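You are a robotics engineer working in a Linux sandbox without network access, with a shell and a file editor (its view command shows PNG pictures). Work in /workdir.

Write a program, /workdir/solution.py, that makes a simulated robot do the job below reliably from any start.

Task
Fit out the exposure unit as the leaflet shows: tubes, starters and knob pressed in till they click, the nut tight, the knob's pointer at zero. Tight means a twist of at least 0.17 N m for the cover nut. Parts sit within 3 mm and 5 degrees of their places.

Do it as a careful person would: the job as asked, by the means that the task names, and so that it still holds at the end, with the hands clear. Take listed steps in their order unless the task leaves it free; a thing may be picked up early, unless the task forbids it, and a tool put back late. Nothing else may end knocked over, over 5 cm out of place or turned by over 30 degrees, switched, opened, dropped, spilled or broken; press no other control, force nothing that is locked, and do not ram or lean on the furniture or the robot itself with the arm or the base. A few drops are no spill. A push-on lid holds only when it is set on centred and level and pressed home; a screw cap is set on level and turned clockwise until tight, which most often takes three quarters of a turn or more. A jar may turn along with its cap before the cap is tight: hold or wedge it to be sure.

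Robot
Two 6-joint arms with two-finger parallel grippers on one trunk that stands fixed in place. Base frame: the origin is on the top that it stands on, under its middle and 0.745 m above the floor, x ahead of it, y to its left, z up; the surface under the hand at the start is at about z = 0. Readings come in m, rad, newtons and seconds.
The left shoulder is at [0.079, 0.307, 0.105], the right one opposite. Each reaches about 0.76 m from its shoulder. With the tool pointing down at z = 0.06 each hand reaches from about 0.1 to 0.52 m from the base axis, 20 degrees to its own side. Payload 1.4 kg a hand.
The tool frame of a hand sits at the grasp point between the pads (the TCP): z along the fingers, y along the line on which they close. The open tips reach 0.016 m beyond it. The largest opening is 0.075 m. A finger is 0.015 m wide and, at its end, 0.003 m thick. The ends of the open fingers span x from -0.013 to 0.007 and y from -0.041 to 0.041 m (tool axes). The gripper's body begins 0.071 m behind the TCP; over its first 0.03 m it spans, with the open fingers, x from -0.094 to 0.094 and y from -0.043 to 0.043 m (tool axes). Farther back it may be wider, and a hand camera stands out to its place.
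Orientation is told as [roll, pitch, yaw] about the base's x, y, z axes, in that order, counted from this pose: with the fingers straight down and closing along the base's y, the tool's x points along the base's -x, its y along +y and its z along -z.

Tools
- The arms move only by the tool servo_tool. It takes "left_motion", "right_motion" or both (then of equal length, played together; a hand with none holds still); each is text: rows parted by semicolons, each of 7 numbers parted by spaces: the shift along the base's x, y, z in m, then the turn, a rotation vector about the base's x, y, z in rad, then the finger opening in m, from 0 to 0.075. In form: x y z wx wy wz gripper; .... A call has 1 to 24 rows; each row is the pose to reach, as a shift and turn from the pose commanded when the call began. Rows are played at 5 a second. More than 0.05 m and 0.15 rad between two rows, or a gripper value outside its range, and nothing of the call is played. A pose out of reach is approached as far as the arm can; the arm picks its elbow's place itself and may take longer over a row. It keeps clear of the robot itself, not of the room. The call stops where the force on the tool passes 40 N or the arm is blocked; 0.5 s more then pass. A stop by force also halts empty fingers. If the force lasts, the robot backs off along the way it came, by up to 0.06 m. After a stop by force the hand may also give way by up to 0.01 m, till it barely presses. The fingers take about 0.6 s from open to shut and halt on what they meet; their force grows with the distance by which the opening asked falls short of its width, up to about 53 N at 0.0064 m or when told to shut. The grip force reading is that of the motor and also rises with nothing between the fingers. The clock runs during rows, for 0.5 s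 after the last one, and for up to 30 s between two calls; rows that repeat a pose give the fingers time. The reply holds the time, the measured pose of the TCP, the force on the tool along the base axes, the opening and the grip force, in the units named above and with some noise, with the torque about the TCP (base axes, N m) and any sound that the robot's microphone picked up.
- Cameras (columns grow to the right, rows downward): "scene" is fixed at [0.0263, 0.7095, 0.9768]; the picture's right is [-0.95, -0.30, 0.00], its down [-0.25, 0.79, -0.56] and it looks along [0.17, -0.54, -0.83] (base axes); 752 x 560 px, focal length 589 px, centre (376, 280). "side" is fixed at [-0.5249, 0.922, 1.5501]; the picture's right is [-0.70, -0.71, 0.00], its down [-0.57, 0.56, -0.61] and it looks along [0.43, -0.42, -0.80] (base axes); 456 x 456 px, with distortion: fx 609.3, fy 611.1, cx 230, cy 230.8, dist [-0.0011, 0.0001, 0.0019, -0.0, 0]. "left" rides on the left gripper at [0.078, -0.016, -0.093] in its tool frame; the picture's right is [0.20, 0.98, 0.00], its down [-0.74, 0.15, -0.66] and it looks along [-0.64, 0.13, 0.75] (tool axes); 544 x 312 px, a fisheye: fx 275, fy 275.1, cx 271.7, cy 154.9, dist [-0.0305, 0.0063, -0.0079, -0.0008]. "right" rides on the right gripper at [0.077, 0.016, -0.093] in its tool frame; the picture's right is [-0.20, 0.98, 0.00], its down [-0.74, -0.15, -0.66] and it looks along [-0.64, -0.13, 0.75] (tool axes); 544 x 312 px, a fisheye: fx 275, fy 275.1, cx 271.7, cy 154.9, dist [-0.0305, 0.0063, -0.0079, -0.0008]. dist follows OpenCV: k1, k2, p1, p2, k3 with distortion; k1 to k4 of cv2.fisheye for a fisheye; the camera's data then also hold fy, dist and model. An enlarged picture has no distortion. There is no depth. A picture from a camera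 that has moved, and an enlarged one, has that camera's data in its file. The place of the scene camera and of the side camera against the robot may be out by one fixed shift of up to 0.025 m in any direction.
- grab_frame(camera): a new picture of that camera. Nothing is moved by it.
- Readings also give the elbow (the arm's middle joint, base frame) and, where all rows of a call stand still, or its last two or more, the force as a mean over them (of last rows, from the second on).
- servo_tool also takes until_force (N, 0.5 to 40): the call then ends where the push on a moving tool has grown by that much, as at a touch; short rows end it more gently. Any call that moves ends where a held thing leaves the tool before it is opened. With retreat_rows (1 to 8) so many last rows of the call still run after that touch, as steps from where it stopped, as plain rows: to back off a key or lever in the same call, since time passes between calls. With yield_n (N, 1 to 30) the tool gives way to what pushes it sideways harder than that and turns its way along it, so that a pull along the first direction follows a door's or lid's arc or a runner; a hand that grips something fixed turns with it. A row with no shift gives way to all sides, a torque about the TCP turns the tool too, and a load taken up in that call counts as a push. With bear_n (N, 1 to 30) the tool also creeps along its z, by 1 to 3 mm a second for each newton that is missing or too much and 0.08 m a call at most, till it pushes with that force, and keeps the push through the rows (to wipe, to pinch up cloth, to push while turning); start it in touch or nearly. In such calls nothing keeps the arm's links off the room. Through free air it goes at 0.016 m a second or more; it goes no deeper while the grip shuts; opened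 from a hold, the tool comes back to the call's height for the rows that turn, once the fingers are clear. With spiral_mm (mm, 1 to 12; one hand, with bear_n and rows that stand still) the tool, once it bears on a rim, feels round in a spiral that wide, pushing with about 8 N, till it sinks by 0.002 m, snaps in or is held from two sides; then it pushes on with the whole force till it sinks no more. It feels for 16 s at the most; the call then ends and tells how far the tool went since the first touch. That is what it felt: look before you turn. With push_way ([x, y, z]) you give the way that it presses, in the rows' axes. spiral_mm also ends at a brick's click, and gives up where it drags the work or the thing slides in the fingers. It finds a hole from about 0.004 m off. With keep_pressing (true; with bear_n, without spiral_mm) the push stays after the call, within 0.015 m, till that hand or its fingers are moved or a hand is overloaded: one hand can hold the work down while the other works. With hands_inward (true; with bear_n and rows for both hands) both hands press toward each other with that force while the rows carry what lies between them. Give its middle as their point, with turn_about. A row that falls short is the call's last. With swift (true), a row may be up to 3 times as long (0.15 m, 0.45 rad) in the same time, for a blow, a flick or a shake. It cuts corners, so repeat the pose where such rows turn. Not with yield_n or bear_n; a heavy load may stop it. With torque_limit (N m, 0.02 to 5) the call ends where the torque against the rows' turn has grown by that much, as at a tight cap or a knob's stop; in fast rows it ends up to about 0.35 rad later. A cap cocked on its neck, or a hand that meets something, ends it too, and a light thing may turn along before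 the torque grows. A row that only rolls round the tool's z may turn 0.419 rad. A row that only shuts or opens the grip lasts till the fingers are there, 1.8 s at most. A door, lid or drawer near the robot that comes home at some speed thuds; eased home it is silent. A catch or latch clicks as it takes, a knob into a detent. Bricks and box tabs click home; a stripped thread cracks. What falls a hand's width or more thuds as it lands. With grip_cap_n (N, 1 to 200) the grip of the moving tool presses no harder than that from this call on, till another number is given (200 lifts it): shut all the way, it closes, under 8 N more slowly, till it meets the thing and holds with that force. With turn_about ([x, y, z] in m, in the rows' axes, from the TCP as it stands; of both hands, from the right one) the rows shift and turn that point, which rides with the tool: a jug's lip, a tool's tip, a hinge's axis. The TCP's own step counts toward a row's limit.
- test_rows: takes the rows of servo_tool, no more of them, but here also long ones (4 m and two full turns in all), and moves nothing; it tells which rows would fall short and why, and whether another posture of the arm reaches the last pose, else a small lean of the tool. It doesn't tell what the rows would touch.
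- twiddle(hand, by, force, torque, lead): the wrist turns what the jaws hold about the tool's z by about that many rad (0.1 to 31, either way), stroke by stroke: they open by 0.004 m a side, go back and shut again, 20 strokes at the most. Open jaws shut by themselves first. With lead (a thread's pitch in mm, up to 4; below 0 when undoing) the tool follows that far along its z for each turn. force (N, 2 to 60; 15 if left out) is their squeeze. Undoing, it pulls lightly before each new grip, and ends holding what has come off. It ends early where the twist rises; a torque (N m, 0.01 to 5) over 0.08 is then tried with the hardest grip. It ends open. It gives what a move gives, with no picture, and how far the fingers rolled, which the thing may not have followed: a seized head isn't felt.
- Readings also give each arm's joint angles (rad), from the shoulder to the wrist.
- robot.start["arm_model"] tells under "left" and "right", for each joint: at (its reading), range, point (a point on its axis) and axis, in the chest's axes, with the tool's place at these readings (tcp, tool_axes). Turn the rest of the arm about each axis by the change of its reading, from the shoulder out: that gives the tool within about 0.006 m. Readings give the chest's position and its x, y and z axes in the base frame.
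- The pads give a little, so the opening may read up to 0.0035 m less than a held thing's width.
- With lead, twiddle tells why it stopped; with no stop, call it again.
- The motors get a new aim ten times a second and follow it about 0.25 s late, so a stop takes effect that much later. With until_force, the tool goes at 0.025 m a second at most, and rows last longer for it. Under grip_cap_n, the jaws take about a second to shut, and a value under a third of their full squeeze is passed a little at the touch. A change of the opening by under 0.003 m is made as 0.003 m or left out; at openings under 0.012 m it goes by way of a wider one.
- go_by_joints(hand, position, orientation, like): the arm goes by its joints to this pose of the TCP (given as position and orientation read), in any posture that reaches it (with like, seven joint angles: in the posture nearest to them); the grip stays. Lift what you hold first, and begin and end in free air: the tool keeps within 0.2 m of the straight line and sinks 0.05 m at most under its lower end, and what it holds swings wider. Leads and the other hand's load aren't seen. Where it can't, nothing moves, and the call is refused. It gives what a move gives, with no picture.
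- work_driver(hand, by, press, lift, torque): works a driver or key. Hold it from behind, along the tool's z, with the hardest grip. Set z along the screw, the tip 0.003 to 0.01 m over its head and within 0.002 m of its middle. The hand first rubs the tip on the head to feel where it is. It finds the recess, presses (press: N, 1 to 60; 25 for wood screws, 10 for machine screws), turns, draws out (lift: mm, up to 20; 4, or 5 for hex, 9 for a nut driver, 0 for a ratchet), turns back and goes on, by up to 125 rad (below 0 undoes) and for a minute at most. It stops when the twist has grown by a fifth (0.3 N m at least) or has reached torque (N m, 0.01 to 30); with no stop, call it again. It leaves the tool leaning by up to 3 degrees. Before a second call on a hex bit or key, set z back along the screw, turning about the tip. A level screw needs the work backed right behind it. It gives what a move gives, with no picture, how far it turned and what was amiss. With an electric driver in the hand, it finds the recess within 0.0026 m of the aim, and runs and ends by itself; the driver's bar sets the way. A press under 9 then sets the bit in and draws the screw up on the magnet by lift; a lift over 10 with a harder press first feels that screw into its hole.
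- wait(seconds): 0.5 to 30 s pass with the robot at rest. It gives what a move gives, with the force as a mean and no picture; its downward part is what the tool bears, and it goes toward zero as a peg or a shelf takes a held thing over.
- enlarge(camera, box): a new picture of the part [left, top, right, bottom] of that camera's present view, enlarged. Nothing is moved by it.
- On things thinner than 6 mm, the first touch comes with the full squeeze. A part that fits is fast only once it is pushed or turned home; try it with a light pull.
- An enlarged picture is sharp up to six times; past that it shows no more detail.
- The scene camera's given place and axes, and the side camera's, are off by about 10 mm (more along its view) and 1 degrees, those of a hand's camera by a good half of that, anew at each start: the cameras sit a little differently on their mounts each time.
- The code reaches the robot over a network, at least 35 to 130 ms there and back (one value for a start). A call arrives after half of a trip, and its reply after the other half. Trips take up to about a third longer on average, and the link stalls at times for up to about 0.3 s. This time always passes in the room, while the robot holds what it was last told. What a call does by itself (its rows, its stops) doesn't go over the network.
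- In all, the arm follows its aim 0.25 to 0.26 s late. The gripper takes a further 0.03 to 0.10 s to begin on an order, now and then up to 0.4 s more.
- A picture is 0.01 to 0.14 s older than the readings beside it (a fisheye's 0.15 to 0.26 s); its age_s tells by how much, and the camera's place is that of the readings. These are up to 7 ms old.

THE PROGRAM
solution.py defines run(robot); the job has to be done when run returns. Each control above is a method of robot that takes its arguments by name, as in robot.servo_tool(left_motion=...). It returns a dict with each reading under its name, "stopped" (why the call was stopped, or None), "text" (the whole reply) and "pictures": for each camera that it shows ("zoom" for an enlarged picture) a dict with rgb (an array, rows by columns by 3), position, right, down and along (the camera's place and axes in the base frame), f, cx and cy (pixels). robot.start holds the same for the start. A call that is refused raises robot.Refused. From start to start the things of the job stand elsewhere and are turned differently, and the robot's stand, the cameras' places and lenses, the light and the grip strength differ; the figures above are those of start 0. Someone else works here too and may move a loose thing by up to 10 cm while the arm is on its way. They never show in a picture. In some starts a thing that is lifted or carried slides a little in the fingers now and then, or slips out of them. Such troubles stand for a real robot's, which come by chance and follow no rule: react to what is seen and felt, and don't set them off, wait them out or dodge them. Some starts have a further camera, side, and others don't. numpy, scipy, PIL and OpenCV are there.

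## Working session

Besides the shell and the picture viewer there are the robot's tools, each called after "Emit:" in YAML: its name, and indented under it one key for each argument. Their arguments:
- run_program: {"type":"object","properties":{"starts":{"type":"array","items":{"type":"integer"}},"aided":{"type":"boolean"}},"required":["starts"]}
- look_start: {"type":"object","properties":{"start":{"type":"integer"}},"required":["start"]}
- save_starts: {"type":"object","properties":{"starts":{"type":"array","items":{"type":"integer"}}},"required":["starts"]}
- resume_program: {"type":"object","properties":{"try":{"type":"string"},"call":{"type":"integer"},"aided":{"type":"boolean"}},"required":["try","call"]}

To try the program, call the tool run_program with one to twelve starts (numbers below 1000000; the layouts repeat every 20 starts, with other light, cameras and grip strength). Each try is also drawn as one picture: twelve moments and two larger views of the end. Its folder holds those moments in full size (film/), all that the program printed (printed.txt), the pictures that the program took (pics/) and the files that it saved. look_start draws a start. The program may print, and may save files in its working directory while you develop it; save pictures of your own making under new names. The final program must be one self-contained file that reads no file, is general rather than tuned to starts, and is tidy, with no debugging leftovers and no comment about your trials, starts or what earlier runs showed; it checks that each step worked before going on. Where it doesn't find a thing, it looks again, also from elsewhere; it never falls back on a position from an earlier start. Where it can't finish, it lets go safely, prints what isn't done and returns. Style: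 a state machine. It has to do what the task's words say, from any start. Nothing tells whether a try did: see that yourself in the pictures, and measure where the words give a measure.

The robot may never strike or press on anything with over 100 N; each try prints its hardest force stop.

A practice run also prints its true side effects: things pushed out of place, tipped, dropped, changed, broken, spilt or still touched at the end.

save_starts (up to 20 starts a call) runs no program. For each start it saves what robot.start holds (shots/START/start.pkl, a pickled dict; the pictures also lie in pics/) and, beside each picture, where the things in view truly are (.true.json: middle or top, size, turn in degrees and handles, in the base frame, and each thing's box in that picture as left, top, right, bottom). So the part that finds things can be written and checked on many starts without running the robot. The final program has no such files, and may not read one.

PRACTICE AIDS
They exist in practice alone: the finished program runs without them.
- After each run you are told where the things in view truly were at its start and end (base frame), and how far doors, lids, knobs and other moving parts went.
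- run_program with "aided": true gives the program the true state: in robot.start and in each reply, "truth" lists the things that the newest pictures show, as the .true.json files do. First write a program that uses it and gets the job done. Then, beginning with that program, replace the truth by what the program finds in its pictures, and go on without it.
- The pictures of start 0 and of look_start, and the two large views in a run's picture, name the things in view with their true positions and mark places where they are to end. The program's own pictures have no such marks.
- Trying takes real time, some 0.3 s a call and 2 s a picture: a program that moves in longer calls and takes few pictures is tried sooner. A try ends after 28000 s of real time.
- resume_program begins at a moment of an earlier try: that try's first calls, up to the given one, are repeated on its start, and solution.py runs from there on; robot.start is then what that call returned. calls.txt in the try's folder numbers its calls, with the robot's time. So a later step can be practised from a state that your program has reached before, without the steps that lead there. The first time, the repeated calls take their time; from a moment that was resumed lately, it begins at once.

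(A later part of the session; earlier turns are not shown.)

Emit:
run_program:
  starts: [45,48,49,50,51,53,54,56,57,58]
  aided: true

```text
start 45: the program ran to its end; ended at 1288 s after 524 calls; force stops 0; side effects: none; picture: runs/015_start45/film.png
truly, at the start (base frame, m): reflector middle [0.465, -0.142, 0.021], turned -15.0 degrees; timer cover middle [0.44, 0.033, 0.022], turned -90.0 degrees; framed pane middle [0.534, 0.647, 0.018], turned -106.0 degrees; cover nut middle [0.165, -0.05, 0.011], turned 75.0 degrees; timer knob middle [0.235, -0.125, 0.018], turned -160.0 degrees; ultraviolet tube middle [0.216, 0.575, 0.028], turned -90.0 degrees; lamp starter middle [0.256, 0.057, 0.02], turned -159.0 degrees; ultraviolet tube middle [0.252, 0.575, 0.028], turned -90.0 degrees; lamp starter middle [0.297, -0.001, 0.02], turned -59.0 degrees; ultraviolet tube middle [0.288, 0.575, 0.028], turned -90.0 degrees; lamp starter middle [0.307, -0.155, 0.02], turned 14.0 degrees; ultraviolet tube middle [0.324, 0.575, 0.028], turned -90.0 degrees; lamp starter middle [0.28, -0.202, 0.02], turned -108.0 degrees; exposure unit middle [0.38, 0.25, 0.042], turned -90.0 degrees; exposure unit job board middle [0.47, 0.25, 0.005], turned -90.0 degrees; exposure unit leaflet middle [0.651, 0.25, 0.142], turned -90.0 degrees
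truly, at the end (base frame, m): reflector middle [0.382, 0.291, 0.027], turned -90.0 degrees; timer cover middle [0.44, 0.033, 0.022], turned -90.0 degrees; framed pane middle [0.534, 0.647, 0.018], turned -106.0 degrees; cover nut middle [0.165, -0.05, 0.011], turned 75.0 degrees; timer knob middle [0.235, -0.125, 0.018], turned -160.0 degrees; ultraviolet tube middle [0.448, 0.292, 0.037], turned 90.0 degrees; lamp starter middle [0.255, 0.059, 0.02], turned 112.0 degrees; ultraviolet tube middle [0.253, 0.575, 0.028], turned -90.0 degrees; lamp starter middle [0.296, -0.002, 0.02], turned -147.0 degrees; ultraviolet tube middle [0.468, 0.305, 0.044], turned 90.0 degrees; lamp starter middle [0.306, -0.153, 0.02], turned 103.0 degrees; ultraviolet tube middle [0.41, 0.292, 0.037], turned 90.0 degrees; lamp starter middle [0.278, -0.201, 0.02], turned 163.0 degrees; tube rest middle [0.271, 0.575, 0.018], turned -90.0 degrees; exposure unit middle [0.381, 0.251, 0.042], turned -90.0 degrees; exposure unit job board middle [0.47, 0.25, 0.005], turned -90.0 degrees
Setback: the tube does not go in.
Setback: something holds the left hand back.
Setback: the tube is not where it was.
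Setback: the tube does not go in.
Setback: no way was found to grip the tube.
Setback: something holds the left hand back.
Setback: something is under the left hand.
Setback: no way was found to grip the tube.
Setback: the fingers missed the tube.
Setback: no way was found to grip the tube.
Not fitted: tube (1), starter (4), timer cover (1), nut (1), knob (1), pane (1)
calls 524 t 1288 cpu 255 mem 310

start 48: the program ran to its end; ended at 923 s after 340 calls; force stops 0; side effects: none; picture: runs/015_start48/film.png
truly, at the start (base frame, m): reflector middle [0.467, -0.283, 0.021], turned -108.0 degrees; timer cover middle [0.44, -0.067, 0.022], turned -90.0 degrees; framed pane middle [0.544, 0.534, 0.018], turned -121.0 degrees; cover nut middle [0.188, -0.075, 0.017], turned 163.0 degrees; timer knob middle [0.235, -0.225, 0.018], turned -160.0 degrees; ultraviolet tube middle [0.216, 0.475, 0.028], turned -90.0 degrees; lamp starter middle [0.289, -0.071, 0.02], turned 163.0 degrees; ultraviolet tube middle [0.252, 0.475, 0.028], turned -90.0 degrees; lamp starter middle [0.295, -0.179, 0.027], turned -90.0 degrees; ultraviolet tube middle [0.288, 0.475, 0.028], turned -90.0 degrees; lamp starter middle [0.295, -0.233, 0.027], turned -90.0 degrees; ultraviolet tube middle [0.324, 0.475, 0.028], turned -90.0 degrees; lamp starter middle [0.253, -0.292, 0.02], turned -46.0 degrees; tube rest middle [0.27, 0.475, 0.018], turned -90.0 degrees; exposure unit middle [0.38, 0.15, 0.042], turned -90.0 degrees; exposure unit job board middle [0.47, 0.15, 0.005], turned -90.0 degrees
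truly, at the end (base frame, m): reflector middle [0.459, -0.281, 0.021], turned -109.0 degrees; timer cover middle [0.44, -0.067, 0.022], turned -90.0 degrees; framed pane middle [0.544, 0.534, 0.018], turned -121.0 degrees; cover nut middle [0.188, -0.075, 0.017], turned 163.0 degrees; timer knob middle [0.235, -0.225, 0.018], turned -160.0 degrees; ultraviolet tube middle [0.216, 0.475, 0.028], turned -90.0 degrees; lamp starter middle [0.289, -0.071, 0.02], turned 163.0 degrees; ultraviolet tube middle [0.252, 0.475, 0.028], turned -90.0 degrees; lamp starter middle [0.295, -0.179, 0.027], turned -90.0 degrees; ultraviolet tube middle [0.288, 0.475, 0.028], turned -90.0 degrees; lamp starter middle [0.295, -0.233, 0.027], turned -90.0 degrees; ultraviolet tube middle [0.324, 0.475, 0.028], turned -90.0 degrees; lamp starter middle [0.253, -0.292, 0.02], turned -46.0 degrees; tube rest middle [0.27, 0.475, 0.018], turned -90.0 degrees; exposure unit middle [0.38, 0.15, 0.042], turned -90.0 degrees; exposure unit job board middle [0.47, 0.15, 0.005], turned -90.0 degrees
Setback: the right arm cannot reach there.
Setback: the right arm has no free way.
Setback: the right arm has no free way.
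Setback: the right arm has no free way.
Setback: the right arm has no free way.
Setback: the right arm has no free way.
Setback: the right arm has no free way.
Setback: the right arm has no free way.
Setback: the right arm has no free way.
Setback: the right arm has no free way.
Not fitted: reflector (1), tube (4), starter (4), timer cover (1), nut (1), knob (1), pane (1)
calls 340 t 923 cpu 298 mem 498

start 49: the program ran to its end; ended at 1795 s after 785 calls; force stops 0; side effects: none; picture: runs/015_start49/film.png
truly, at the start (base frame, m): reflector middle [0.503, -0.334, 0.021], turned -97.0 degrees; timer cover middle [0.44, -0.167, 0.022], turned -90.0 degrees; framed pane middle [0.506, 0.451, 0.018], turned -166.0 degrees; cover nut middle [0.203, -0.161, 0.017], turned 140.0 degrees; timer knob middle [0.241, -0.295, 0.018], turned -145.0 degrees; ultraviolet tube middle [0.216, 0.375, 0.028], turned -90.0 degrees; lamp starter middle [0.26, -0.161, 0.02], turned -169.0 degrees; ultraviolet tube middle [0.252, 0.375, 0.028], turned -90.0 degrees; lamp starter middle [0.337, -0.241, 0.02], turned -154.0 degrees; ultraviolet tube middle [0.288, 0.375, 0.028], turned -90.0 degrees; lamp starter middle [0.295, -0.333, 0.027], turned -90.0 degrees; ultraviolet tube middle [0.324, 0.375, 0.028], turned -90.0 degrees; lamp starter middle [0.26, -0.38, 0.02], turned 117.0 degrees; tube rest middle [0.27, 0.375, 0.018], turned -90.0 degrees; exposure unit middle [0.38, 0.05, 0.042], turned -90.0 degrees; exposure unit job board middle [0.47, 0.05, 0.005], turned -90.0 degrees
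truly, at the end (base frame, m): reflector middle [0.382, 0.092, 0.027], turned -90.0 degrees; timer cover middle [0.38, -0.072, 0.069], turned -90.0 degrees; framed pane middle [0.381, 0.092, 0.065], turned 90.0 degrees; cover nut middle [0.38, -0.072, 0.072], turned 56.0 degrees; timer knob middle [0.324, -0.072, 0.073], turned -90.0 degrees; ultraviolet tube middle [0.447, 0.091, 0.037], turned 90.0 degrees; lamp starter middle [0.449, -0.072, 0.035], turned 119.0 degrees; ultraviolet tube middle [0.351, 0.091, 0.037], turned 90.0 degrees; lamp starter middle [0.404, -0.072, 0.035], turned -75.0 degrees; ultraviolet tube middle [0.409, 0.091, 0.037], turned 90.0 degrees; lamp starter middle [0.311, -0.072, 0.035], turned -90.0 degrees; ultraviolet tube middle [0.313, 0.091, 0.037], turned 90.0 degrees; lamp starter middle [0.356, -0.072, 0.035], turned -102.0 degrees; tube rest middle [0.27, 0.375, 0.018], turned -90.0 degrees; exposure unit middle [0.38, 0.05, 0.042], turned -90.0 degrees; exposure unit job board middle [0.47, 0.05, 0.005], turned -90.0 degrees
Setback: the reflector is not where it was.
Setback: the tube does not go in.
Setback: the tube is not where it was.
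Setback: the tube does not go in.
Setback: no way was found to grip the knob.
The exposure unit is fitted out.
calls 785 t 1795 cpu 229 mem 207

start 50: the program ran to its end; ended at 1363 s after 541 calls; force stops 0; side effects: none; picture: runs/015_start50/film.png
truly, at the start (base frame, m): reflector middle [0.491, -0.319, 0.021], turned 90.0 degrees; timer cover middle [0.44, -0.167, 0.022], turned -90.0 degrees; framed pane middle [0.508, 0.469, 0.018], turned -59.0 degrees; cover nut middle [0.227, -0.163, 0.017], turned 156.0 degrees; timer knob middle [0.223, -0.31, 0.018], turned 108.0 degrees; ultraviolet tube middle [0.216, 0.375, 0.028], turned -90.0 degrees; lamp starter middle [0.252, -0.233, 0.02], turned -23.0 degrees; ultraviolet tube middle [0.252, 0.375, 0.028], turned -90.0 degrees; lamp starter middle [0.295, -0.279, 0.027], turned -90.0 degrees; ultraviolet tube middle [0.288, 0.375, 0.028], turned -90.0 degrees; lamp starter middle [0.295, -0.333, 0.027], turned -90.0 degrees; ultraviolet tube middle [0.324, 0.375, 0.028], turned -90.0 degrees; lamp starter middle [0.264, -0.403, 0.02], turned 31.0 degrees; tube rest middle [0.27, 0.375, 0.018], turned -90.0 degrees; exposure unit middle [0.38, 0.05, 0.042], turned -90.0 degrees; exposure unit job board middle [0.47, 0.05, 0.005], turned -90.0 degrees
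truly, at the end (base frame, m): reflector middle [0.382, 0.091, 0.027], turned -90.0 degrees; timer cover middle [0.44, -0.167, 0.022], turned -90.0 degrees; framed pane middle [0.508, 0.469, 0.018], turned -59.0 degrees; cover nut middle [0.227, -0.163, 0.017], turned 156.0 degrees; timer knob middle [0.223, -0.31, 0.018], turned 108.0 degrees; ultraviolet tube middle [0.163, 0.137, 0.015], turned -136.0 degrees; lamp starter middle [0.252, -0.235, 0.02], turned -112.0 degrees; ultraviolet tube middle [0.111, 0.487, 0.013], turned -173.0 degrees; lamp starter middle [0.295, -0.279, 0.027], turned -90.0 degrees; ultraviolet tube middle [0.289, 0.376, 0.028], turned -90.0 degrees; lamp starter middle [0.295, -0.333, 0.027], turned -90.0 degrees; ultraviolet tube middle [0.326, 0.279, 0.052], turned -91.0 degrees; lamp starter middle [0.265, -0.404, 0.02], turned -59.0 degrees; tube rest middle [0.271, 0.376, 0.018], turned -90.0 degrees; exposure unit middle [0.38, 0.051, 0.042], turned -90.0 degrees
Setback: the reflector is not where it was.
Setback: something holds the left hand back.
Setback: the tube is not where it was.
Setback: something holds the left hand back.
Setback: something holds the left hand back.
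Setback: something holds the left hand back.
Setback: the tube is not where it was.
Setback: the tube is not where it was.
Setback: something holds the left hand back.
Setback: something holds the left hand back.
Setback: something holds the left hand back.
Setback: something holds the left hand back.
Setback: the tube does not go in.
Setback: the left arm cannot reach there.
Not fitted: tube (4), starter (4), timer cover (1), nut (1), knob (1), pane (1)
calls 541 t 1363 cpu 256 mem 205

start 51: the program ran to its end; ended at 1404 s after 617 calls; force stops 1, the hardest at 40 N; side effects: none; picture: runs/015_start51/film.png
truly, at the start (base frame, m): reflector middle [0.523, -0.155, 0.021], turned 17.0 degrees; timer cover middle [0.44, 0.033, 0.022], turned -90.0 degrees; framed pane middle [0.549, 0.613, 0.018], turned 90.0 degrees; cover nut middle [0.209, -0.027, 0.017], turned 65.0 degrees; timer knob middle [0.235, -0.159, 0.018], turned 100.0 degrees; ultraviolet tube middle [0.216, 0.575, 0.028], turned -90.0 degrees; lamp starter middle [0.266, 0.048, 0.02], turned -16.0 degrees; ultraviolet tube middle [0.252, 0.575, 0.028], turned -90.0 degrees; lamp starter middle [0.339, -0.087, 0.02], turned 0.0 degrees; ultraviolet tube middle [0.288, 0.575, 0.028], turned -90.0 degrees; lamp starter middle [0.295, -0.133, 0.027], turned -90.0 degrees; ultraviolet tube middle [0.324, 0.575, 0.028], turned -90.0 degrees; lamp starter middle [0.329, -0.19, 0.02], turned -154.0 degrees; exposure unit middle [0.38, 0.25, 0.042], turned -90.0 degrees; exposure unit job board middle [0.47, 0.25, 0.005], turned -90.0 degrees; exposure unit leaflet middle [0.651, 0.25, 0.142], turned -90.0 degrees
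truly, at the end (base frame, m): reflector middle [0.38, 0.293, 0.027], turned -90.0 degrees; timer cover middle [0.44, 0.033, 0.022], turned -90.0 degrees; framed pane middle [0.549, 0.613, 0.018], turned 90.0 degrees; cover nut middle [0.209, -0.027, 0.017], turned 65.0 degrees; timer knob middle [0.235, -0.159, 0.018], turned 100.0 degrees; ultraviolet tube middle [0.313, 0.292, 0.037], turned 90.0 degrees; lamp starter middle [0.266, 0.046, 0.02], turned -105.0 degrees; ultraviolet tube middle [0.409, 0.292, 0.037], turned 90.0 degrees; lamp starter middle [0.339, -0.085, 0.02], turned 89.0 degrees; ultraviolet tube middle [0.351, 0.292, 0.037], turned -90.0 degrees; lamp starter middle [0.356, 0.129, 0.035], turned -45.0 degrees; ultraviolet tube middle [0.447, 0.292, 0.037], turned -90.0 degrees; lamp starter middle [0.332, -0.159, 0.027], turned -79.0 degrees; tube rest middle [0.269, 0.575, 0.018], turned -90.0 degrees; exposure unit middle [0.38, 0.251, 0.042], turned -90.0 degrees; exposure unit job board middle [0.47, 0.25, 0.005], turned -90.0 degrees
Setback: the tube does not go in.
Setback: the tube does not go in.
Setback: something holds the left hand back.
Setback: the starter is not where it was.
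Setback: something holds the left hand back.
Setback: something holds the left hand back.
Setback: the unit was not found.
Setback: the left arm was stopped: stopped in row 9 (left hand): the force on the tool passed its limit at 40 N (the readings are from after the stop); the commanded pose is now the measured one.
Setback: something holds the left hand back.
Setback: something holds the left hand back.
Setback: the starter is not where it was.
Setback: the starter is not where it was.
Setback: something holds the left hand back.
Not fitted: starter (3), timer cover (1), nut (1), knob (1), pane (1)
calls 617 t 1404 cpu 219 mem 308

start 53: the program ran to its end; ended at 1644 s after 704 calls; force stops 0; side effects: none; picture: runs/015_start53/film.png
truly, at the start (base frame, m): reflector middle [0.485, -0.279, 0.021], turned -179.0 degrees; timer cover middle [0.39, -0.117, 0.022], turned -90.0 degrees; framed pane middle [0.471, 0.472, 0.018], turned -14.0 degrees; cover nut middle [0.155, -0.224, 0.017], turned -178.0 degrees; timer knob middle [0.152, -0.275, 0.018], turned 80.0 degrees; ultraviolet tube middle [0.166, 0.425, 0.028], turned -90.0 degrees; lamp starter middle [0.201, -0.137, 0.02], turned -141.0 degrees; ultraviolet tube middle [0.202, 0.425, 0.028], turned -90.0 degrees; lamp starter middle [0.254, -0.182, 0.02], turned 72.0 degrees; ultraviolet tube middle [0.238, 0.425, 0.028], turned -90.0 degrees; lamp starter middle [0.207, -0.336, 0.02], turned 12.0 degrees; ultraviolet tube middle [0.274, 0.425, 0.028], turned -90.0 degrees; lamp starter middle [0.28, -0.362, 0.02], turned -164.0 degrees; tube rest middle [0.22, 0.425, 0.018], turned -90.0 degrees; exposure unit middle [0.33, 0.1, 0.042], turned -90.0 degrees; exposure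 unit job board middle [0.42, 0.1, 0.005], turned -90.0 degrees
truly, at the end (base frame, m): reflector middle [0.33, 0.141, 0.027], turned -90.0 degrees; timer cover middle [0.33, -0.022, 0.069], turned -90.0 degrees; framed pane middle [0.329, 0.141, 0.065], turned -90.0 degrees; cover nut middle [0.33, -0.022, 0.072], turned -29.0 degrees; timer knob middle [0.274, -0.022, 0.073], turned -91.0 degrees; ultraviolet tube middle [0.263, 0.141, 0.037], turned 90.0 degrees; lamp starter middle [0.306, -0.022, 0.035], turned -145.0 degrees; ultraviolet tube middle [0.397, 0.141, 0.037], turned 90.0 degrees; lamp starter middle [0.354, -0.022, 0.035], turned 128.0 degrees; ultraviolet tube middle [0.301, 0.141, 0.037], turned 90.0 degrees; lamp starter middle [0.399, -0.022, 0.035], turned 133.0 degrees; ultraviolet tube middle [0.359, 0.141, 0.037], turned 90.0 degrees; lamp starter middle [0.261, -0.022, 0.035], turned 131.0 degrees; tube rest middle [0.219, 0.425, 0.018], turned -90.0 degrees; exposure unit middle [0.33, 0.1, 0.042], turned -90.0 degrees; exposure unit job board middle [0.42, 0.1, 0.005], turned -90.0 degrees
Setback: the tube does not go in.
The exposure unit is fitted out.
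calls 704 t 1644 cpu 235 mem 194

start 54: the program ran to its end; ended at 2076 s after 910 calls; force stops 0; side effects: none; picture: runs/015_start54/film.png
truly, at the start (base frame, m): reflector middle [0.44, -0.295, 0.021], turned 61.0 degrees; timer cover middle [0.39, -0.117, 0.022], turned -90.0 degrees; framed pane middle [0.44, 0.486, 0.018], turned 69.0 degrees; cover nut middle [0.217, -0.129, 0.017], turned 88.0 degrees; timer knob middle [0.162, -0.246, 0.018], turned -68.0 degrees; ultraviolet tube middle [0.166, 0.425, 0.028], turned -90.0 degrees; lamp starter middle [0.265, -0.153, 0.02], turned 169.0 degrees; ultraviolet tube middle [0.202, 0.425, 0.028], turned -90.0 degrees; lamp starter middle [0.281, -0.205, 0.02], turned 149.0 degrees; ultraviolet tube middle [0.238, 0.425, 0.028], turned -90.0 degrees; lamp starter middle [0.236, -0.307, 0.02], turned 114.0 degrees; ultraviolet tube middle [0.274, 0.425, 0.028], turned -90.0 degrees; lamp starter middle [0.24, -0.357, 0.02], turned 174.0 degrees; tube rest middle [0.22, 0.425, 0.018], turned -90.0 degrees; exposure unit middle [0.33, 0.1, 0.042], turned -90.0 degrees; exposure unit job board middle [0.42, 0.1, 0.005], turned -90.0 degrees
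truly, at the end (base frame, m): reflector middle [0.331, 0.142, 0.027], turned 90.0 degrees; timer cover middle [0.33, -0.022, 0.069], turned -90.0 degrees; framed pane middle [0.33, 0.141, 0.065], turned -90.0 degrees; cover nut middle [0.33, -0.021, 0.072], turned 42.0 degrees; timer knob middle [0.274, -0.022, 0.073], turned -90.0 degrees; ultraviolet tube middle [0.301, 0.142, 0.037], turned 90.0 degrees; lamp starter middle [0.306, -0.021, 0.035], turned -112.0 degrees; ultraviolet tube middle [0.263, 0.142, 0.037], turned 90.0 degrees; lamp starter middle [0.261, -0.021, 0.035], turned 129.0 degrees; ultraviolet tube middle [0.397, 0.141, 0.037], turned -90.0 degrees; lamp starter middle [0.399, -0.022, 0.035], turned -111.0 degrees; ultraviolet tube middle [0.359, 0.142, 0.037], turned 90.0 degrees; lamp starter middle [0.354, -0.021, 0.035], turned 147.0 degrees; tube rest middle [0.221, 0.425, 0.018], turned -90.0 degrees; exposure unit middle [0.33, 0.101, 0.042], turned -90.0 degrees; exposure unit job board middle [0.42, 0.1, 0.005], turned -90.0 degrees
Setback: the tube does not go in.
Setback: something holds the left hand back.
Setback: something holds the left hand back.
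Setback: the tube does not go in.
The exposure unit is fitted out.
calls 910 t 2076 cpu 282 mem 198

start 56: the program ran to its end; ended at 1681 s after 717 calls; force stops 0; side effects: none; picture: runs/015_start56/film.png
truly, at the start (base frame, m): reflector middle [0.483, -0.2, 0.021], turned 92.0 degrees; timer cover middle [0.44, 0.033, 0.022], turned -90.0 degrees; framed pane middle [0.515, 0.61, 0.018], turned -91.0 degrees; cover nut middle [0.216, -0.03, 0.017], turned -113.0 degrees; timer knob middle [0.208, -0.139, 0.018], turned 5.0 degrees; ultraviolet tube middle [0.216, 0.575, 0.028], turned -90.0 degrees; lamp starter middle [0.268, 0.006, 0.02], turned -144.0 degrees; ultraviolet tube middle [0.252, 0.575, 0.028], turned -90.0 degrees; lamp starter middle [0.295, -0.079, 0.027], turned -90.0 degrees; ultraviolet tube middle [0.288, 0.575, 0.028], turned -90.0 degrees; lamp starter middle [0.302, -0.117, 0.02], turned -149.0 degrees; ultraviolet tube middle [0.324, 0.575, 0.028], turned -90.0 degrees; lamp starter middle [0.288, -0.171, 0.02], turned 43.0 degrees; exposure unit middle [0.38, 0.25, 0.042], turned -90.0 degrees; exposure unit job board middle [0.47, 0.25, 0.005], turned -90.0 degrees; exposure unit leaflet middle [0.651, 0.25, 0.142], turned -90.0 degrees
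truly, at the end (base frame, m): reflector middle [0.38, 0.29, 0.027], turned 90.0 degrees; timer cover middle [0.38, 0.127, 0.069], turned -90.0 degrees; framed pane middle [0.381, 0.291, 0.065], turned -90.0 degrees; cover nut middle [0.38, 0.128, 0.072], turned -114.0 degrees; timer knob middle [0.324, 0.127, 0.073], turned -90.0 degrees; ultraviolet tube middle [0.313, 0.291, 0.037], turned 90.0 degrees; lamp starter middle [0.311, 0.128, 0.035], turned -152.0 degrees; ultraviolet tube middle [0.409, 0.291, 0.037], turned 90.0 degrees; lamp starter middle [0.356, 0.128, 0.035], turned -45.0 degrees; ultraviolet tube middle [0.447, 0.291, 0.037], turned 90.0 degrees; lamp starter middle [0.404, 0.128, 0.035], turned -115.0 degrees; ultraviolet tube middle [0.351, 0.291, 0.037], turned 90.0 degrees; lamp starter middle [0.449, 0.128, 0.035], turned -135.0 degrees; tube rest middle [0.269, 0.575, 0.018], turned -90.0 degrees; exposure unit middle [0.38, 0.25, 0.042], turned -90.0 degrees; exposure unit job board middle [0.47, 0.25, 0.005], turned -90.0 degrees
The exposure unit is fitted out.
calls 717 t 1681 cpu 238 mem 308

start 57: the program ran to its end; ended at 2111 s after 917 calls; force stops 0; side effects: none; picture: runs/015_start57/film.png
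truly, at the start (base frame, m): reflector middle [0.485, -0.187, 0.021], turned 145.0 degrees; timer cover middle [0.44, 0.033, 0.022], turned -90.0 degrees; framed pane middle [0.462, 0.586, 0.018], turned -90.0 degrees; cover nut middle [0.195, -0.09, 0.017], turned 92.0 degrees; timer knob middle [0.241, -0.135, 0.018], turned -67.0 degrees; ultraviolet tube middle [0.216, 0.575, 0.028], turned -90.0 degrees; lamp starter middle [0.298, -0.038, 0.02], turned -143.0 degrees; ultraviolet tube middle [0.252, 0.575, 0.028], turned -90.0 degrees; lamp starter middle [0.295, -0.079, 0.027], turned -90.0 degrees; ultraviolet tube middle [0.288, 0.575, 0.028], turned -90.0 degrees; lamp starter middle [0.311, -0.149, 0.02], turned 44.0 degrees; ultraviolet tube middle [0.324, 0.575, 0.028], turned -90.0 degrees; lamp starter middle [0.323, -0.19, 0.02], turned -5.0 degrees; exposure unit middle [0.38, 0.25, 0.042], turned -90.0 degrees; exposure unit job board middle [0.47, 0.25, 0.005], turned -90.0 degrees; exposure unit leaflet middle [0.651, 0.25, 0.142], turned -90.0 degrees
truly, at the end (base frame, m): reflector middle [0.38, 0.291, 0.027], turned -90.0 degrees; timer cover middle [0.38, 0.129, 0.069], turned -90.0 degrees; framed pane middle [0.381, 0.292, 0.065], turned -90.0 degrees; cover nut middle [0.38, 0.129, 0.072], turned 106.0 degrees; timer knob middle [0.324, 0.129, 0.073], turned -89.0 degrees; ultraviolet tube middle [0.447, 0.292, 0.037], turned -90.0 degrees; lamp starter middle [0.356, 0.129, 0.035], turned -170.0 degrees; ultraviolet tube middle [0.351, 0.292, 0.037], turned 90.0 degrees; lamp starter middle [0.311, 0.129, 0.035], turned -29.0 degrees; ultraviolet tube middle [0.107, 0.433, 0.013], turned -173.0 degrees; lamp starter middle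 [0.404, 0.129, 0.035], turned -171.0 degrees; ultraviolet tube middle [0.313, 0.292, 0.037], turned 90.0 degrees; lamp starter middle [0.449, 0.129, 0.035], turned -76.0 degrees; tube rest middle [0.27, 0.575, 0.018], turned -90.0 degrees; exposure unit middle [0.38, 0.251, 0.042], turned -90.0 degrees; exposure unit job board middle [0.47, 0.25, 0.005], turned -90.0 degrees
Setback: the right arm was stopped: stopped in row 6 (right hand): the held thing left the tool; the commanded pose is now the measured one.
Setback: the left arm was stopped: stopped in row 6 (left hand): the held thing left the tool; the commanded pose is now the measured one.
Setback: something holds the left hand back.
Setback: something holds the left hand back.
Setback: something holds the left hand back.
Setback: the starter is not where it was.
The exposure unit is fitted out.
calls 917 t 2111 cpu 281 mem 316

start 58: the program ran to its end; ended at 1009 s after 418 calls; force stops 0; side effects: none; picture: runs/015_start58/film.png
truly, at the start (base frame, m): reflector middle [0.431, -0.345, 0.021], turned -64.0 degrees; timer cover middle [0.39, -0.117, 0.022], turned -90.0 degrees; framed pane middle [0.412, 0.436, 0.018], turned -90.0 degrees; cover nut middle [0.147, -0.224, 0.017], turned -165.0 degrees; timer knob middle [0.185, -0.275, 0.018], turned -160.0 degrees; ultraviolet tube middle [0.166, 0.425, 0.028], turned -90.0 degrees; lamp starter middle [0.204, -0.152, 0.02], turned 138.0 degrees; ultraviolet tube middle [0.202, 0.425, 0.028], turned -90.0 degrees; lamp starter middle [0.267, -0.174, 0.02], turned -3.0 degrees; ultraviolet tube middle [0.238, 0.425, 0.028], turned -90.0 degrees; lamp starter middle [0.274, -0.252, 0.02], turned -122.0 degrees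; ultraviolet tube middle [0.274, 0.425, 0.028], turned -90.0 degrees; lamp starter middle [0.264, -0.326, 0.02], turned 85.0 degrees; tube rest middle [0.22, 0.425, 0.018], turned -90.0 degrees; exposure unit middle [0.33, 0.1, 0.042], turned -90.0 degrees; exposure unit job board middle [0.42, 0.1, 0.005], turned -90.0 degrees
truly, at the end (base frame, m): reflector middle [0.33, 0.142, 0.027], turned 90.0 degrees; timer cover middle [0.39, -0.117, 0.022], turned -90.0 degrees; framed pane middle [0.412, 0.436, 0.018], turned -90.0 degrees; cover nut middle [0.147, -0.224, 0.017], turned -165.0 degrees; timer knob middle [0.185, -0.275, 0.018], turned -160.0 degrees; ultraviolet tube middle [0.301, 0.141, 0.037], turned 90.0 degrees; lamp starter middle [0.204, -0.152, 0.02], turned 138.0 degrees; ultraviolet tube middle [0.397, 0.141, 0.037], turned 90.0 degrees; lamp starter middle [0.267, -0.174, 0.02], turned -3.0 degrees; ultraviolet tube middle [0.192, 0.016, 0.017], turned -89.0 degrees; lamp starter middle [0.274, -0.252, 0.02], turned -122.0 degrees; ultraviolet tube middle [0.274, 0.426, 0.028], turned -90.0 degrees; lamp starter middle [0.264, -0.326, 0.02], turned 85.0 degrees; tube rest middle [0.22, 0.426, 0.018], turned -90.0 degrees; exposure unit middle [0.33, 0.1, 0.042], turned -90.0 degrees; exposure unit job board middle [0.42, 0.1, 0.005], turned -90.0 degrees
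Setback: something holds the left hand back.
Setback: the tube does not go in.
Setback: something holds the left hand back.
Setback: something holds the left hand back.
Setback: no way was found to grip the tube.
Setback: something is under the left hand.
Setback: something holds the left hand back.
Setback: something is under the left hand.
Setback: no way was found to grip the tube.
Setback: the tube does not go in.
Setback: no way was found to grip the tube.
Not fitted: tube (2), starter (4), timer cover (1), nut (1), knob (1), pane (1)
calls 418 t 1009 cpu 187 mem 195
```

```bash
cd /workdir; sort -k4 -n /tmp/mem.log | tail -2; grep -n "STATE fetch\|TROUBLE\|STATE check\|RESULT" runs/015_start58/log.txt | cut -c1-200 | sed -n 1,60p
```

```text
19:37:18 Mem: 3984 1459 2245 13 518 2525
19:43:29 Mem: 3984 1544 2094 13 586 2440
45:[51] STATE fetch t 170 cpu 75 reflector right cost 2.2 (102.8 -442.2 12.0) -> (0.0 41.0 18.0) grip (0.0 -22.8 9.4) z [ 0.      0.4067 -0.9135]
68:[75] STATE check t 240 cpu 86
71:[77]  RESULT reflector truth-est (-1.0 1.0 0.0) yaw 90.0 tilt 0
73:[77] STATE fetch t 240 cpu 89 tube left cost 0.5 (-166.7 327.5 19.1) -> (-29.0 41.0 27.7) grip (8.9 0.0 -1.3) z [ 0.148   0.1392 -0.9791]
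103:[105] TROUBLE Trouble('something holds the left hand back')
116:[119] STATE fetch t 335 cpu 101 tube left cost 0.3 (-16.8 79.6 39.2) -> (-29.0 41.0 27.7) grip (8.7 0.0 -2.5) z [ 0.1436 -0.2756 -0.9505]
152:[151] TROUBLE Trouble('the tube does not go in')
166:[168] STATE fetch t 439 cpu 113 tube left cost 0.4 (40.3 77.2 32.5) -> (-29.0 41.0 27.7) grip (8.9 0.0 1.3) z [ 0.148  -0.1392 -0.9791]
194:[191] STATE check t 482 cpu 116
197:[193]  RESULT tube truth-est (-0.0 -0.0 0.3) yaw 90.0 tilt 23
199:[193] STATE fetch t 482 cpu 119 tube left cost 0.8 (-93.9 327.4 19.2) -> (67.0 41.0 27.7) grip (8.9 0.0 49.3) z [ 0.148  -0.1392 -0.9791]
220:[212] TROUBLE Trouble('something holds the left hand back')
233:[230] TROUBLE Trouble('no way was found to grip the tube')
243:[234] STATE fetch t 581 cpu 133 tube left cost 2.0 (79.0 90.9 43.6) -> (67.0 41.0 27.7) grip (8.9 -0.0 -49.3) z [ 0.148  -0.1392 -0.9791]
249:[242] TROUBLE Trouble('something is under the left hand')
261:[250] STATE fetch t 613 cpu 143 tube left cost 6.7 (85.9 94.0 36.3) -> (67.0 41.0 27.7) grip (8.9 0.0 46.7) z [ 0.148  -0.1392 -0.9791]
280:[271] TROUBLE Trouble('something holds the left hand back')
294:[288] STATE fetch t 696 cpu 154 tube left cost 0.7 (-131.3 376.6 10.5) -> (67.0 41.0 27.7) grip (8.7 -0.0 -45.5) z [ 0.1436 -0.2756 -0.9505]
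302:[298] TROUBLE Trouble('something is under the left hand')
314:[306] STATE fetch t 738 cpu 159 tube left cost 0.5 (-129.3 330.4 19.1) -> (67.0 41.0 27.7) grip (8.7 0.0 -2.5) z [ 0.1436 -0.2756 -0.9505]
355:[345] STATE check t 820 cpu 165
363:[353]  RESULT tube truth-est (0.0 -0.0 0.3) yaw 90.0 tilt 12
365:[353] TROUBLE Trouble('no way was found to grip the tube')
374:[357] STATE fetch t 843 cpu 173 tube left cost 0.4 (-56.7 327.2 19.2) -> (29.0 41.0 27.7) grip (8.7 0.0 2.5) z [ 0.     -0.2756 -0.9613]
412:[397] TROUBLE Trouble('the tube does not go in')
427:[416] TROUBLE Trouble('no way was found to grip the tube')
```

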